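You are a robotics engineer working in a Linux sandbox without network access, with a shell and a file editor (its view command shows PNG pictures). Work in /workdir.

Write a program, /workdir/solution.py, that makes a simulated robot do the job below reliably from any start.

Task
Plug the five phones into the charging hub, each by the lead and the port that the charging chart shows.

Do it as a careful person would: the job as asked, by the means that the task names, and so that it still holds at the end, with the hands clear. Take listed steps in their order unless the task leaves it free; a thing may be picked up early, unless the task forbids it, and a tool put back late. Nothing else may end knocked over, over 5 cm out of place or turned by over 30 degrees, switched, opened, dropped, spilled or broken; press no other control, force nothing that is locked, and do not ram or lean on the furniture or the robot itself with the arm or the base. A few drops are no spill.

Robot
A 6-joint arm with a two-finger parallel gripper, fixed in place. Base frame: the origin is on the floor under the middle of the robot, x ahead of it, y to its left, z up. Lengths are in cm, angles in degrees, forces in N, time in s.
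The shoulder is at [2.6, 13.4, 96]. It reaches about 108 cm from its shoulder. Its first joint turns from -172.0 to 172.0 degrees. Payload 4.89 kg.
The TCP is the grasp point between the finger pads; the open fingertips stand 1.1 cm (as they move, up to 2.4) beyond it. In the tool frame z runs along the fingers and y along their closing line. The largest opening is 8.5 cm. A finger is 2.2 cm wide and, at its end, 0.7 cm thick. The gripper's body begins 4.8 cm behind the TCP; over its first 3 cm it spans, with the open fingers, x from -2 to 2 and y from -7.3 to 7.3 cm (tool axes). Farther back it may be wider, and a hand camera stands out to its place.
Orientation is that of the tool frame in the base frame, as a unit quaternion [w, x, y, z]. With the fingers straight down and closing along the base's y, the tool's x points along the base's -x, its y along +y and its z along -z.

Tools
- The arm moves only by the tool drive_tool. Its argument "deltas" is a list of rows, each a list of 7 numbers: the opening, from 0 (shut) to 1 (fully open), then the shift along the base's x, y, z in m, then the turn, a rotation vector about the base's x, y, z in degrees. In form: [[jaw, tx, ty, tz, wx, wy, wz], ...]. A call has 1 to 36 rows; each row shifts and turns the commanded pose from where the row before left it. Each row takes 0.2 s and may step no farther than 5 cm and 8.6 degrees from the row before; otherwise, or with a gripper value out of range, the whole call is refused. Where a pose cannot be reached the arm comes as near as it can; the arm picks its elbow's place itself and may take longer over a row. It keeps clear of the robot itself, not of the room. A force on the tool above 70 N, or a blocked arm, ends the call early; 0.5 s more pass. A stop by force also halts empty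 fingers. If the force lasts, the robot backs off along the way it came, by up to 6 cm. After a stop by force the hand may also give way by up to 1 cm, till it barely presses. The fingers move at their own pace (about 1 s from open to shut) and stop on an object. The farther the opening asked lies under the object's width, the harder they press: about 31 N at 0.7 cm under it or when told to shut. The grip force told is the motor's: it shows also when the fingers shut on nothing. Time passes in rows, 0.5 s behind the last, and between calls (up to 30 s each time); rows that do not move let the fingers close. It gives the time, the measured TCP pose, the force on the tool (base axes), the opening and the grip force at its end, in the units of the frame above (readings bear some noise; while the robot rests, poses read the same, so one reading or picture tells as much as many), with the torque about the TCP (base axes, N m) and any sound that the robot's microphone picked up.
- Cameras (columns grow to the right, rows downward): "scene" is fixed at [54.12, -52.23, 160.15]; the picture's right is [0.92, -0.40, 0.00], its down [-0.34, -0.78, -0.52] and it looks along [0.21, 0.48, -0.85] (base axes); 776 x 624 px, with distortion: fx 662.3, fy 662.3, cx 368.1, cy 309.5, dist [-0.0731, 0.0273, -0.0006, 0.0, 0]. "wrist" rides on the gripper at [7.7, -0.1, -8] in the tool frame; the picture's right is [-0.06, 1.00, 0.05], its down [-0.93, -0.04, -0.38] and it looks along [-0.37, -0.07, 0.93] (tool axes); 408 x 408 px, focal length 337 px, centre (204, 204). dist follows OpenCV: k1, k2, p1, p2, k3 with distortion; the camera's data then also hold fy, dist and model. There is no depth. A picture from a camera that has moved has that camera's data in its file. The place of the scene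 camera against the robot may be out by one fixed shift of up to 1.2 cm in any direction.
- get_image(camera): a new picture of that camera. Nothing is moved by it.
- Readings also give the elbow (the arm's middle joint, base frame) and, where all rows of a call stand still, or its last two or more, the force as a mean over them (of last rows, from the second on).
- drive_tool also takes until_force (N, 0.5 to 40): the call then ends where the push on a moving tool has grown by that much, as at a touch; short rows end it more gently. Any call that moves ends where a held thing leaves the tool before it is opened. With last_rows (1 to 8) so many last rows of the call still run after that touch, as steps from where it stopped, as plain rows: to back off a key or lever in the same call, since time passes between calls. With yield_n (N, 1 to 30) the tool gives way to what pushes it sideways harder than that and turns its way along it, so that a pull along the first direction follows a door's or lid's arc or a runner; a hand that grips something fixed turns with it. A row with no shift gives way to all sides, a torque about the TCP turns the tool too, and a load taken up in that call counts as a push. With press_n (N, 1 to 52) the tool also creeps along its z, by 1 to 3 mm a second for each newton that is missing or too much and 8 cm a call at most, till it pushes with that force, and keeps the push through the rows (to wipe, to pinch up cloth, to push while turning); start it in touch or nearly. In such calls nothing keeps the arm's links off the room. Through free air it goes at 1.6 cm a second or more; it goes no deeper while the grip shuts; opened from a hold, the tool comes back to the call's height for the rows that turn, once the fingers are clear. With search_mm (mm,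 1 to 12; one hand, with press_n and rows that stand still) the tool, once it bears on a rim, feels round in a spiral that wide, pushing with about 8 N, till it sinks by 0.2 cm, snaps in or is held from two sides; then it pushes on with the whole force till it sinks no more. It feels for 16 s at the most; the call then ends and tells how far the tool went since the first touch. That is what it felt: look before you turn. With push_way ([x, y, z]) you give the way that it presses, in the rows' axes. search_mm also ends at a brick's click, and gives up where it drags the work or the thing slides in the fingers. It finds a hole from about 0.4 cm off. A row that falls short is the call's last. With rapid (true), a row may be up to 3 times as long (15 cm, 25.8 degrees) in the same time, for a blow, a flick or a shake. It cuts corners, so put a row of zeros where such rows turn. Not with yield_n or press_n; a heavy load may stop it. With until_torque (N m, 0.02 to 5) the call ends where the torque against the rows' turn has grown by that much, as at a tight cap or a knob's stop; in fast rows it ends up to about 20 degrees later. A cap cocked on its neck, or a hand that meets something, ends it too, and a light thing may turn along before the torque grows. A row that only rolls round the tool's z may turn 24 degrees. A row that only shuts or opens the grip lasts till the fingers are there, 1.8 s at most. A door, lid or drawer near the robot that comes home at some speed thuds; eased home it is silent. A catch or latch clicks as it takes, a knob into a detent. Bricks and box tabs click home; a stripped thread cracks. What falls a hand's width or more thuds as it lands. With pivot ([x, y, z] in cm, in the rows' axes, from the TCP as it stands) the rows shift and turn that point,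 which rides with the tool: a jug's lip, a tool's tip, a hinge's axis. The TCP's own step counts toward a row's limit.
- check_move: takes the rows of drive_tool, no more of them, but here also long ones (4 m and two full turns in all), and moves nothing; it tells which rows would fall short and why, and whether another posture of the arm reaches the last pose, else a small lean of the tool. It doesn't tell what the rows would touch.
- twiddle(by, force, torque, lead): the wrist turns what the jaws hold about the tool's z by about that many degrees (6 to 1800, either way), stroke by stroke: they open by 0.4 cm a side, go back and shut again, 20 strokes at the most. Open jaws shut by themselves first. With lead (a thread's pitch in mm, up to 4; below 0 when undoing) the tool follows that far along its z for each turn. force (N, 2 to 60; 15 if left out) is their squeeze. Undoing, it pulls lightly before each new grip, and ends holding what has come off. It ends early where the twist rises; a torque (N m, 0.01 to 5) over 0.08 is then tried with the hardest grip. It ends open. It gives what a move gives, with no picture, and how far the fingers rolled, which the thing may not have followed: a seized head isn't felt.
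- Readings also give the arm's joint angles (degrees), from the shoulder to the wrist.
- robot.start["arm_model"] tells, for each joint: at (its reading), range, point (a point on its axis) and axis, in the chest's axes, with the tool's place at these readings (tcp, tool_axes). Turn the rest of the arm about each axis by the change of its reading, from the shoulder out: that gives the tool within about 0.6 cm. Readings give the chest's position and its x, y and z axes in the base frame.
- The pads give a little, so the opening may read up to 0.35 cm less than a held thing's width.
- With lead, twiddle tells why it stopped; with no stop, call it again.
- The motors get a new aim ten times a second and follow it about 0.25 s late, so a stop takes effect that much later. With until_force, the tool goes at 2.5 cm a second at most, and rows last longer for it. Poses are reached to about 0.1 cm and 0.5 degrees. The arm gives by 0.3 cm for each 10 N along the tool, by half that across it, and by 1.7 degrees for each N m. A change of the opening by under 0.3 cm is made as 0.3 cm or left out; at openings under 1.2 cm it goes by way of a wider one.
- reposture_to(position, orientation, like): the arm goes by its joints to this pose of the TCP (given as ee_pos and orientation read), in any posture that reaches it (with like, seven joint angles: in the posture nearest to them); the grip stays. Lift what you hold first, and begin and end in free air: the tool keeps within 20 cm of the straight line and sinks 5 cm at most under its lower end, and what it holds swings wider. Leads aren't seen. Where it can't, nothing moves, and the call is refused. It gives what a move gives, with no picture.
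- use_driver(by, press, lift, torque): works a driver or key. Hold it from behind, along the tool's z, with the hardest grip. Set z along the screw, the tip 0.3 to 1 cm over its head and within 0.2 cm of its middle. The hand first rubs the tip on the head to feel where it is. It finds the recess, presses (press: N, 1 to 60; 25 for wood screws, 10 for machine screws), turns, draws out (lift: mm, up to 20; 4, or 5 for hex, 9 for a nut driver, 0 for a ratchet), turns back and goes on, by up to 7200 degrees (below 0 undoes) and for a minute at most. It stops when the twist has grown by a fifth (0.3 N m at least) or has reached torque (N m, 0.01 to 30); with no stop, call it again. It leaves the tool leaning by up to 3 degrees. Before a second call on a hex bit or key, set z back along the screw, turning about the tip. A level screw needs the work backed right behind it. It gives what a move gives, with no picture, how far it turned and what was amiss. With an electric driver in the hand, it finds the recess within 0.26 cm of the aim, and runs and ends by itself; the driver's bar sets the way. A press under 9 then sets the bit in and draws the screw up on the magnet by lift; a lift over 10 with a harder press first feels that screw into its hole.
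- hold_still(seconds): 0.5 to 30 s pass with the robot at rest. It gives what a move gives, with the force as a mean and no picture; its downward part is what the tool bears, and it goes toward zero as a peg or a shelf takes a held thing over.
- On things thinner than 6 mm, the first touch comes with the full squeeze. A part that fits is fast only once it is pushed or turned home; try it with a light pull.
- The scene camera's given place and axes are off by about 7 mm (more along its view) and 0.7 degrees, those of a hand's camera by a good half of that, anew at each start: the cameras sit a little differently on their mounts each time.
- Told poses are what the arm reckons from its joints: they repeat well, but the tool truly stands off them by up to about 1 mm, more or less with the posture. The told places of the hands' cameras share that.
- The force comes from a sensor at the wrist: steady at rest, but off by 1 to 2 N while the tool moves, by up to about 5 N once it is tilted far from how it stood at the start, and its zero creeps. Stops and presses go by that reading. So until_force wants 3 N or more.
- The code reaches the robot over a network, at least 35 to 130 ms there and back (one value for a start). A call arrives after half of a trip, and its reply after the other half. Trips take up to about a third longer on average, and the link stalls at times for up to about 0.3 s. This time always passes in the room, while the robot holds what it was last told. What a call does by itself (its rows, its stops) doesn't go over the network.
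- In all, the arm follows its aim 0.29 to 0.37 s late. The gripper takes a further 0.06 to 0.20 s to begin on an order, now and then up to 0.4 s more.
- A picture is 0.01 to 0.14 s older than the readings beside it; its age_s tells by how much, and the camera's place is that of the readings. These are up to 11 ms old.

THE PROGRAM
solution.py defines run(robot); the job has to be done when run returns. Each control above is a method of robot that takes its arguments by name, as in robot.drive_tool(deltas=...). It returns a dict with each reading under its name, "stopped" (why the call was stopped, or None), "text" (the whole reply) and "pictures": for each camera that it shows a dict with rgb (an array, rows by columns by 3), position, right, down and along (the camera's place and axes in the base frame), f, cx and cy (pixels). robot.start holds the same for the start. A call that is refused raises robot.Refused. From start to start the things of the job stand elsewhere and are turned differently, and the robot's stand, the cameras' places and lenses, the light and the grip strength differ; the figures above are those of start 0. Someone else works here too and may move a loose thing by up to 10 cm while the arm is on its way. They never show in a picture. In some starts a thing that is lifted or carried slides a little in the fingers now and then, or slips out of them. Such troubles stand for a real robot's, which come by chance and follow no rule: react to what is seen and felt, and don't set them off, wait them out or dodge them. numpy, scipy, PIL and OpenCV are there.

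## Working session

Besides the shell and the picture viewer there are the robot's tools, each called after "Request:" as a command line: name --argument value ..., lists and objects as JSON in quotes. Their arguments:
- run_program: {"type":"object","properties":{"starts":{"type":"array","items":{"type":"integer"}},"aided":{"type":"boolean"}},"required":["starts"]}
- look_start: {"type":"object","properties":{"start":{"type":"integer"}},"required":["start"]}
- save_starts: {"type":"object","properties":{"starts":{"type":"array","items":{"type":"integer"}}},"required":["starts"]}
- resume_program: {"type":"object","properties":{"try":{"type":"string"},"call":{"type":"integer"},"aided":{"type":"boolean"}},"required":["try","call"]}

Start 0 reads:
time: 0.0
ee_pos: [57.02, 26.86, 105.71]
orientation: [0.0, 0.0, 1.0, 0.0]
ft_force: [0.0, 0.0, 0.0]
wrist_torque: [0.0, 0.0, 0.0]
grip_width: 8.53
grip_force: 0.0
joint angles: [14.4, 10.4, 0.0, 91.2, 101.6, 90.0, 14.3]
elbow: [13.3, 2.58, 137.8]
chest position: [-0.01, -0.0, 95.99]
chest axes: [[1.0, 0.0, 0.0], [0.0, 1.0, 0.0], [0.0, 0.0, 1.0]]
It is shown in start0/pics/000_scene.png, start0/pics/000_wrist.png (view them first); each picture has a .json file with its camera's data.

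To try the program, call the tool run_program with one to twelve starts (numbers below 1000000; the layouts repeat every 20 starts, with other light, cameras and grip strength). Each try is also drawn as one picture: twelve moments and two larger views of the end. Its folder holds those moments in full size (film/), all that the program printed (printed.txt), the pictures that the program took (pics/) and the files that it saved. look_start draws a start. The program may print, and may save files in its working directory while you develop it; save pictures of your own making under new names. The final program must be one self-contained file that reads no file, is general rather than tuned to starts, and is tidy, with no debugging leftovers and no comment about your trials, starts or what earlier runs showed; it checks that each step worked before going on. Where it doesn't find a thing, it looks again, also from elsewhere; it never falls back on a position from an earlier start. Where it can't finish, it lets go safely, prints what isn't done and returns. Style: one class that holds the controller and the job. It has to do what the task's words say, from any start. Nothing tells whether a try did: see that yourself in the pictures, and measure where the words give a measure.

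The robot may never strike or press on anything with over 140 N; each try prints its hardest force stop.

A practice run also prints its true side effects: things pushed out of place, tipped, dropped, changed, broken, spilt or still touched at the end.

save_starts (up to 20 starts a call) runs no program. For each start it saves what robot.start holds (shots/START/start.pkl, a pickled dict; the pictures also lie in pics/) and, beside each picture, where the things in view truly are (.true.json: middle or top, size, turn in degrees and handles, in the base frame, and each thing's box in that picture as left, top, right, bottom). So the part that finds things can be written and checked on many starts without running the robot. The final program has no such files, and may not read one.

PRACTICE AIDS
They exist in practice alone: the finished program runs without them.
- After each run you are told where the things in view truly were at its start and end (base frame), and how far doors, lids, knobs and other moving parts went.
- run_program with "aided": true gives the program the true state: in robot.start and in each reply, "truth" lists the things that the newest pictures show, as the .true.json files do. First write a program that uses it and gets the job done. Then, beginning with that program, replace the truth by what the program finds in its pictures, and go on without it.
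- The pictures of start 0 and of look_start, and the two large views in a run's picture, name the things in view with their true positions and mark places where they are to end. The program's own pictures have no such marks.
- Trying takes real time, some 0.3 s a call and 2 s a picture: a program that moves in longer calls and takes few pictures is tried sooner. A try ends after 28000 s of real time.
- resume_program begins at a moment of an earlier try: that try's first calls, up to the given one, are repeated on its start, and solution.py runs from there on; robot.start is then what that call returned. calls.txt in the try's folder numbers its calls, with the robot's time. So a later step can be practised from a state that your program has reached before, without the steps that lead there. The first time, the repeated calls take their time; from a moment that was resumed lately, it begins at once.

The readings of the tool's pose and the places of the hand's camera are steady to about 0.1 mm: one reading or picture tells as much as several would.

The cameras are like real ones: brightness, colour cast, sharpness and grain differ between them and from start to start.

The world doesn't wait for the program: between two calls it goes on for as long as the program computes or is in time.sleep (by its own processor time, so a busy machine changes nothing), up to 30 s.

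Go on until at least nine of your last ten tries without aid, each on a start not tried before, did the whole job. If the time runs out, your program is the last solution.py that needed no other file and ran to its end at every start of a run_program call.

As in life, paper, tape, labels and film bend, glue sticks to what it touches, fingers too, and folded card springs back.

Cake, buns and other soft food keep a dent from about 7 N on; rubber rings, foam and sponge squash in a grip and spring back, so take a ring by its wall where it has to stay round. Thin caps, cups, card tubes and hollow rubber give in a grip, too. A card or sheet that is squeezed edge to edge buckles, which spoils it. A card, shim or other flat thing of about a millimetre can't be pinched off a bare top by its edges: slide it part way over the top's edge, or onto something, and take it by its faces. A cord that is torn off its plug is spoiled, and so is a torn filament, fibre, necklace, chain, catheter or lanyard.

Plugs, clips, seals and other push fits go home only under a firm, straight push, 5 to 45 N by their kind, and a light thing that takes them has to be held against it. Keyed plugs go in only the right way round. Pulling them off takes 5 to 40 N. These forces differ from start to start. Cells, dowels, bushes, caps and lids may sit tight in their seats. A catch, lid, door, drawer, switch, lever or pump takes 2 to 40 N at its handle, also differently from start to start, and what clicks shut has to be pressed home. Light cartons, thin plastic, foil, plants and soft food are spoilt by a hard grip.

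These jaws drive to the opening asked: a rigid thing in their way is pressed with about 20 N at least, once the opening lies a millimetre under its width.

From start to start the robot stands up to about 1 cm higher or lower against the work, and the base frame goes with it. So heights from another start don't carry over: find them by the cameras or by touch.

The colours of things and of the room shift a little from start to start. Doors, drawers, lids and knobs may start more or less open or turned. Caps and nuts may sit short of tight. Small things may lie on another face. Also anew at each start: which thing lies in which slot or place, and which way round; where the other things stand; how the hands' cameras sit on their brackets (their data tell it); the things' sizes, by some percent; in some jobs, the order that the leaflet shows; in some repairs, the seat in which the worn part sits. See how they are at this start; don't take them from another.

```bash
cd /workdir; ls -laR . | head -50; cat start0/pics/*.json; nproc; free -g; python3 -c "import cv2, numpy, scipy; print(cv2.__version__, numpy.__version__, scipy.__version__)"
```

```text
.:
total 16
drwxr-xr-x  4 agent agent 4096 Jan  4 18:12 .
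drwxr-xr-x 22 root  root  4096 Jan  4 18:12 ..
drwxr-xr-x  2 agent agent 4096 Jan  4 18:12 pics
drwxr-xr-x  3 agent agent 4096 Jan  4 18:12 start0

./pics:
total 8
drwxr-xr-x 2 agent agent 4096 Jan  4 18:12 .
drwxr-xr-x 4 agent agent 4096 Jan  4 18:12 ..

./start0:
total 12
drwxr-xr-x 3 agent agent 4096 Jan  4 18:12 .
drwxr-xr-x 4 agent agent 4096 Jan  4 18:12 ..
drwxr-xr-x 2 agent agent 4096 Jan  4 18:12 pics

./start0/pics:
total 848
drwxr-xr-x 2 agent agent   4096 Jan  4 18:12 .
drwxr-xr-x 3 agent agent   4096 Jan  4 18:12 ..
-rw-r--r-- 1 agent agent    273 Jan  1  1970 000_scene.json
-rw-r--r-- 1 agent agent 627001 Jan  1  1970 000_scene.png
-rw-r--r-- 1 agent agent    196 Jan  1  1970 000_wrist.json
-rw-r--r-- 1 agent agent 220096 Jan  1  1970 000_wrist.png
{"position": [54.12, -52.23, 160.15], "right": [0.9152, -0.4029, 0.0], "down": [-0.3434, -0.7801, -0.5229], "along": [0.2107, 0.4786, -0.8524], "f": 662.3, "cx": 368.1, "cy": 309.5, "fy": 662.3, "dist": [-0.0731, 0.0273, -0.0006, 0.0, 0], "model": "radial", "age_s": 0.055}{"position": [49.39, 26.81, 113.74], "right": [0.0613, 0.997, -0.0489], "down": [0.9254, -0.0384, 0.3771], "along": [0.374, -0.0684, -0.9249], "f": 336.7, "cx": 204.0, "cy": 204.0, "age_s": 0.039}2
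               total        used        free      shared  buff/cache   available
Mem:               3           0           3           0           0           3
Swap:              0           0           0
4.12.0 2.3.5 1.16.1
```

View /workdir/start0/pics/000_scene.png

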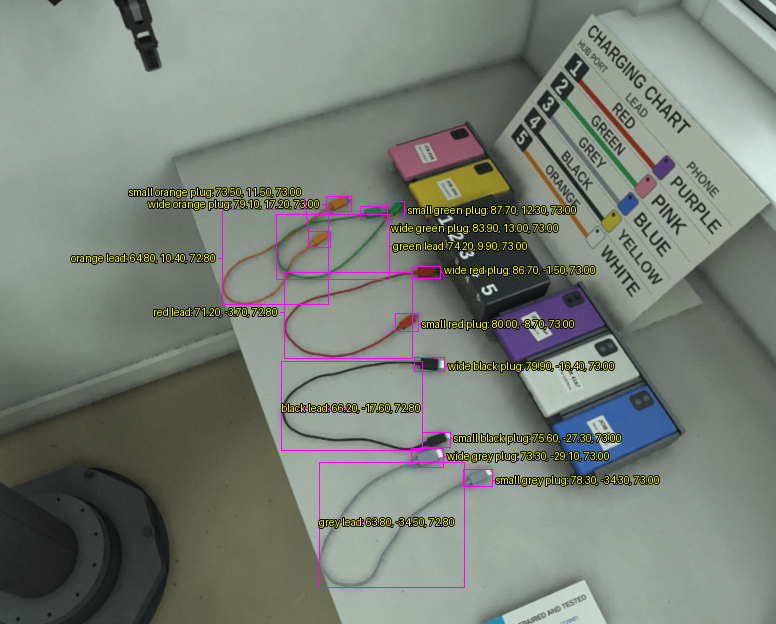

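View /workdir/start0/pics/000_wrist.png

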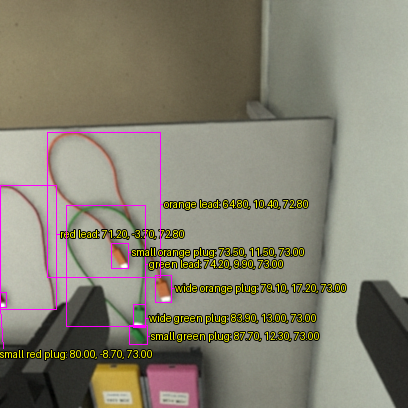

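Request:
save_starts --starts '[0,1,2,3,4,5,6,7,8,9,10,11,12,13,14,15,16,17,18,19]'

```text
shots/0: start.pkl, pics/000_scene.true.json, pics/000_wrist.true.json
shots/1: start.pkl, pics/000_scene.true.json, pics/000_wrist.true.json
shots/2: start.pkl, pics/000_scene.true.json, pics/000_wrist.true.json
shots/3: start.pkl, pics/000_scene.true.json, pics/000_wrist.true.json
shots/4: start.pkl, pics/000_scene.true.json, pics/000_wrist.true.json
shots/5: start.pkl, pics/000_scene.true.json, pics/000_wrist.true.json
shots/6: start.pkl, pics/000_scene.true.json, pics/000_wrist.true.json
shots/7: start.pkl, pics/000_scene.true.json, pics/000_wrist.true.json
shots/8: start.pkl, pics/000_scene.true.json, pics/000_wrist.true.json
shots/9: start.pkl, pics/000_scene.true.json, pics/000_wrist.true.json
shots/10: start.pkl, pics/000_scene.true.json, pics/000_wrist.true.json
shots/11: start.pkl, pics/000_scene.true.json, pics/000_wrist.true.json
shots/12: start.pkl, pics/000_scene.true.json, pics/000_wrist.true.json
shots/13: start.pkl, pics/000_scene.true.json, pics/000_wrist.true.json
shots/14: start.pkl, pics/000_scene.true.json, pics/000_wrist.true.json
shots/15: start.pkl, pics/000_scene.true.json, pics/000_wrist.true.json
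shots/16: start.pkl, pics/000_scene.true.json, pics/000_wrist.true.json
shots/17: start.pkl, pics/000_scene.true.json, pics/000_wrist.true.json
shots/18: start.pkl, pics/000_scene.true.json, pics/000_wrist.true.json
shots/19: start.pkl, pics/000_scene.true.json, pics/000_wrist.true.json
```

```bash
cd /workdir; ls -la shots/0 shots/0/pics; cat shots/0/pics/000_scene.true.json; echo; python3 -c "
import pickle
d=pickle.load(open('shots/0/start.pkl','rb'))
for k,v in d.items():
    if k=='pictures':
        for c,p in v.items():
            print(c,{a:(b.shape if hasattr(b,'shape') and a=='rgb' else b) for a,b in p.items()})
    else: print(k,repr(v))
"
```

```text
shots/0:
total 1924
drwxr-xr-x  3 agent agent    4096 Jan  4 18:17 .
drwxr-xr-x 22 agent agent    4096 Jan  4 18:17 ..
drwxr-xr-x  2 agent agent    4096 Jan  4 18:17 pics
-rw-r--r--  1 agent agent 1954857 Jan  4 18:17 start.pkl

shots/0/pics:
total 852
drwxr-xr-x 2 agent agent   4096 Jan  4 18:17 .
drwxr-xr-x 3 agent agent   4096 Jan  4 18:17 ..
-rw-r--r-- 1 agent agent    273 Jan  1  1970 000_scene.json
-rw-r--r-- 1 agent agent 624707 Jan  1  1970 000_scene.png
-rw-r--r-- 1 agent agent   2664 Jan  1  1970 000_scene.true.json
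-rw-r--r-- 1 agent agent    196 Jan  1  1970 000_wrist.json
-rw-r--r-- 1 agent agent 218142 Jan  1  1970 000_wrist.png
-rw-r--r-- 1 agent agent   2452 Jan  1  1970 000_wrist.true.json
{"time_s": 0.0, "things": [{"name": "red lead", "centre": [71.2, -3.7, 72.8], "corners": [[84.8, -0.8, 73.0], [63.5, -0.7, 72.8], [64.0, -7.0, 72.8], [78.2, -9.2, 73.0]], "top_z": 73.0, "box": [284, 272, 412, 358]}, {"name": "wide red plug", "centre": [86.7, -1.5, 73.0], "size": [1.7, 0.9, 4.4], "yaw": -112.0, "tilt": 90, "foot_top_z": [72.6, 73.5], "box": [412, 266, 440, 278]}, {"name": "small red plug", "centre": [80.0, -8.7, 73.0], "size": [1.3, 0.8, 4.1], "yaw": -75.0, "tilt": 90, "foot_top_z": [72.6, 73.4], "box": [395, 313, 418, 331]}, {"name": "green lead", "centre": [74.2, 9.9, 73.0], "corners": [[86.1, 11.4, 73.0], [86.1, 11.4, 73.0], [66.5, 12.1, 73.0], [68.3, 5.4, 73.1]], "top_z": 73.3, "box": [276, 214, 389, 279]}, {"name": "wide green plug", "centre": [83.9, 13.0, 73.0], "size": [1.7, 0.9, 4.4], "yaw": -100.0, "tilt": 90, "foot_top_z": [72.6, 73.5], "box": [360, 206, 387, 219]}, {"name": "small green plug", "centre": [87.7, 12.3, 73.0], "size": [1.3, 0.8, 4.1], "yaw": -60.0, "tilt": 90, "foot_top_z": [72.6, 73.4], "box": [387, 201, 404, 217]}, {"name": "grey lead", "centre": [63.8, -34.5, 72.8], "corners": [[76.5, -34.3, 73.0], [71.3, -28.9, 73.0], [55.3, -35.7, 72.8], [57.2, -39.9, 72.8]], "top_z": 73.0, "box": [319, 462, 464, 587]}, {"name": "wide grey plug", "centre": [73.3, -29.1, 73.0], "size": [1.7, 0.9, 4.4], "yaw": -95.0, "tilt": 90, "foot_top_z": [72.6, 73.5], "box": [411, 448, 443, 467]}, {"name": "small grey plug", "centre": [78.3, -34.3, 73.0], "size": [1.3, 0.8, 4.1], "yaw": -90.0, "tilt": 90, "foot_top_z": [72.6, 73.4], "box": [463, 469, 492, 486]}, {"name": "black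 lead", "centre": [66.2, -17.6, 72.8], "corners": [[78.2, -15.4, 73.0], [60.1, -12.5, 72.8], [57.8, -17.3, 72.8], [73.8, -27.2, 73.0]], "top_z": 73.0, "box": [281, 361, 422, 450]}, {"name": "wide black plug", "centre": [79.9, -16.4, 73.0], "size": [1.7, 0.9, 4.4], "yaw": -119.0, "tilt": 90, "foot_top_z": [72.6, 73.5], "box": [414, 357, 444, 371]}, {"name": "small black plug", "centre": [75.6, -27.3, 73.0], "size": [1.3, 0.8, 4.1], "yaw": -94.0, "tilt": 90, "foot_top_z": [72.6, 73.4], "box": [422, 432, 450, 447]}, {"name": "orange lead", "centre": [64.8, 10.4, 72.8], "corners": [[77.2, 16.9, 73.0], [77.2, 16.9, 73.0], [56.3, 9.3, 72.8], [58.1, 4.7, 72.8]], "top_z": 73.0, "box": [222, 209, 328, 304]}, {"name": "wide orange plug", "centre": [79.1, 17.2, 73.0], "size": [1.7, 0.9, 4.4], "yaw": -80.0, "tilt": 90, "foot_top_z": [72.6, 73.5], "box": [326, 196, 351, 211]}, {"name": "small orange plug", "centre": [73.5, 11.5, 73.0], "size": [1.3, 0.8, 4.1], "yaw": -70.0, "tilt": 90, "foot_top_z": [72.6, 73.4], "box": [308, 231, 330, 247]}]}
stopped None
text 'time: 0.0\nee_pos: [57.02, 26.86, 105.71]\norientation: [0.0, 0.0, 1.0, 0.0]\nft_force: [0.0, 0.0, 0.0]\nwrist_torque: [0.0, 0.0, 0.0]\ngrip_width: 8.53\ngrip_force: 0.0\njoint angles: [14.4, 10.4, 0.0, 91.2, 101.6, 90.0, 14.3]\nelbow: [13.3, 2.58, 137.8]\nchest position: [-0.01, -0.0, 95.99]\nchest axes: [[1.0, 0.0, 0.0], [0.0, 1.0, 0.0], [0.0, 0.0, 1.0]]'
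time 0.0
ee_pos [57.02, 26.86, 105.71]
orientation [0.0, 0.0, 1.0, 0.0]
ft_force [0.0, 0.0, 0.0]
wrist_torque [0.0, 0.0, 0.0]
grip_width 8.53
grip_force 0.0
joint angles [14.4, 10.4, 0.0, 91.2, 101.6, 90.0, 14.3]
elbow [13.3, 2.58, 137.8]
chest position [-0.01, -0.0, 95.99]
chest axes [[1.0, 0.0, 0.0], [0.0, 1.0, 0.0], [0.0, 0.0, 1.0]]
scene {'position': array([ 54.12, -52.23, 160.15]), 'right': array([ 0.9152, -0.4029,  0.    ]), 'down': array([-0.3434, -0.7801, -0.5229]), 'along': array([ 0.2107,  0.4786, -0.8524]), 'f': 662.3, 'cx': 368.1, 'cy': 309.5, 'fy': 662.3, 'dist': array([-0.0731,  0.0273, -0.0006,  0.    ,  0.    ]), 'model': 'radial', 'age_s': 0.055, 'rgb': (624, 776, 3)}
wrist {'position': array([ 49.39,  26.81, 113.74]), 'right': array([ 0.0613,  0.997 , -0.0489]), 'down': array([ 0.9254, -0.0384,  0.3771]), 'along': array([ 0.374 , -0.0684, -0.9249]), 'f': 336.7, 'cx': 204.0, 'cy': 204.0, 'age_s': 0.039, 'rgb': (408, 408, 3)}
arm_model {'at': [14.36, 10.43, 0.0, 91.18, 101.64, 90.03, 14.31], 'range': [[-170.0, 170.0], [-95.0, 112.0], [0.0, 0.0], [2.0, 164.0], [-66.0, 273.0], [-170.0, 170.0], [-175.0, 175.0]], 'point': [[6.0, 0.0, 0.0], [2.58, 13.37, 0.0], [2.58, 13.37, 0.0], [13.28, 2.59, 41.8], [50.48, 12.11, 33.91], [47.33, 24.41, 33.91], [57.02, 26.89, 23.91]], 'axis': [[0.0, 0.0, 1.0], [-0.248, 0.9688, 0.0], [0.0, 0.0, 0.0], [-0.248, 0.9688, 0.0], [0.248, -0.9688, 0.0], [-0.9688, -0.248, -0.0005], [0.0006, -0.0003, -1.0]], 'slides': [False, False, False, False, False, False, False], 'tcp': [57.03, 26.88, 9.71], 'tool_axes': [[-1.0, -0.0008, -0.0006], [-0.0008, 1.0, -0.0003], [0.0006, -0.0003, -1.0]]}
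```

View /workdir/shots/0/pics/000_scene.png

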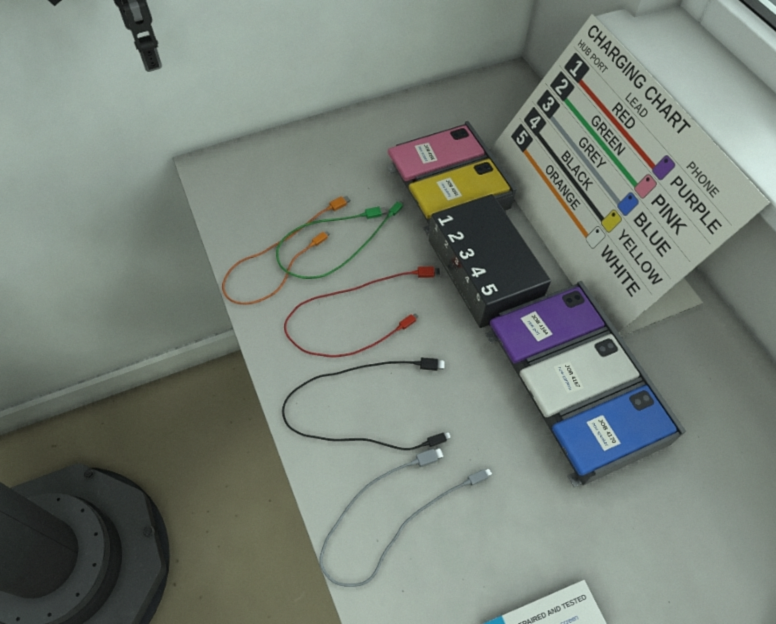

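```bash
cd /workdir; mkdir -p my; python3 -c "
import cv2, numpy as np
for g in range(5):
    ims=[cv2.imread(f'shots/{i}/pics/000_scene.png') for i in range(4*g,4*g+4)]
    for i,im in enumerate(ims): cv2.putText(im,str(4*g+i),(10,40),0,1.2,(0,0,255),2)
    print([i.shape for i in ims])
    cv2.imwrite(f'my/m{g}.png',np.vstack([np.hstack(ims[:2]),np.hstack(ims[2:])]))
"
```

```text
[(624, 776, 3), (624, 776, 3), (624, 776, 3), (624, 776, 3)]
[(624, 776, 3), (624, 776, 3), (624, 776, 3), (624, 776, 3)]
[(624, 776, 3), (624, 776, 3), (624, 776, 3), (624, 776, 3)]
[(624, 776, 3), (624, 776, 3), (624, 776, 3), (624, 776, 3)]
[(624, 776, 3), (624, 776, 3), (624, 776, 3), (624, 776, 3)]
```

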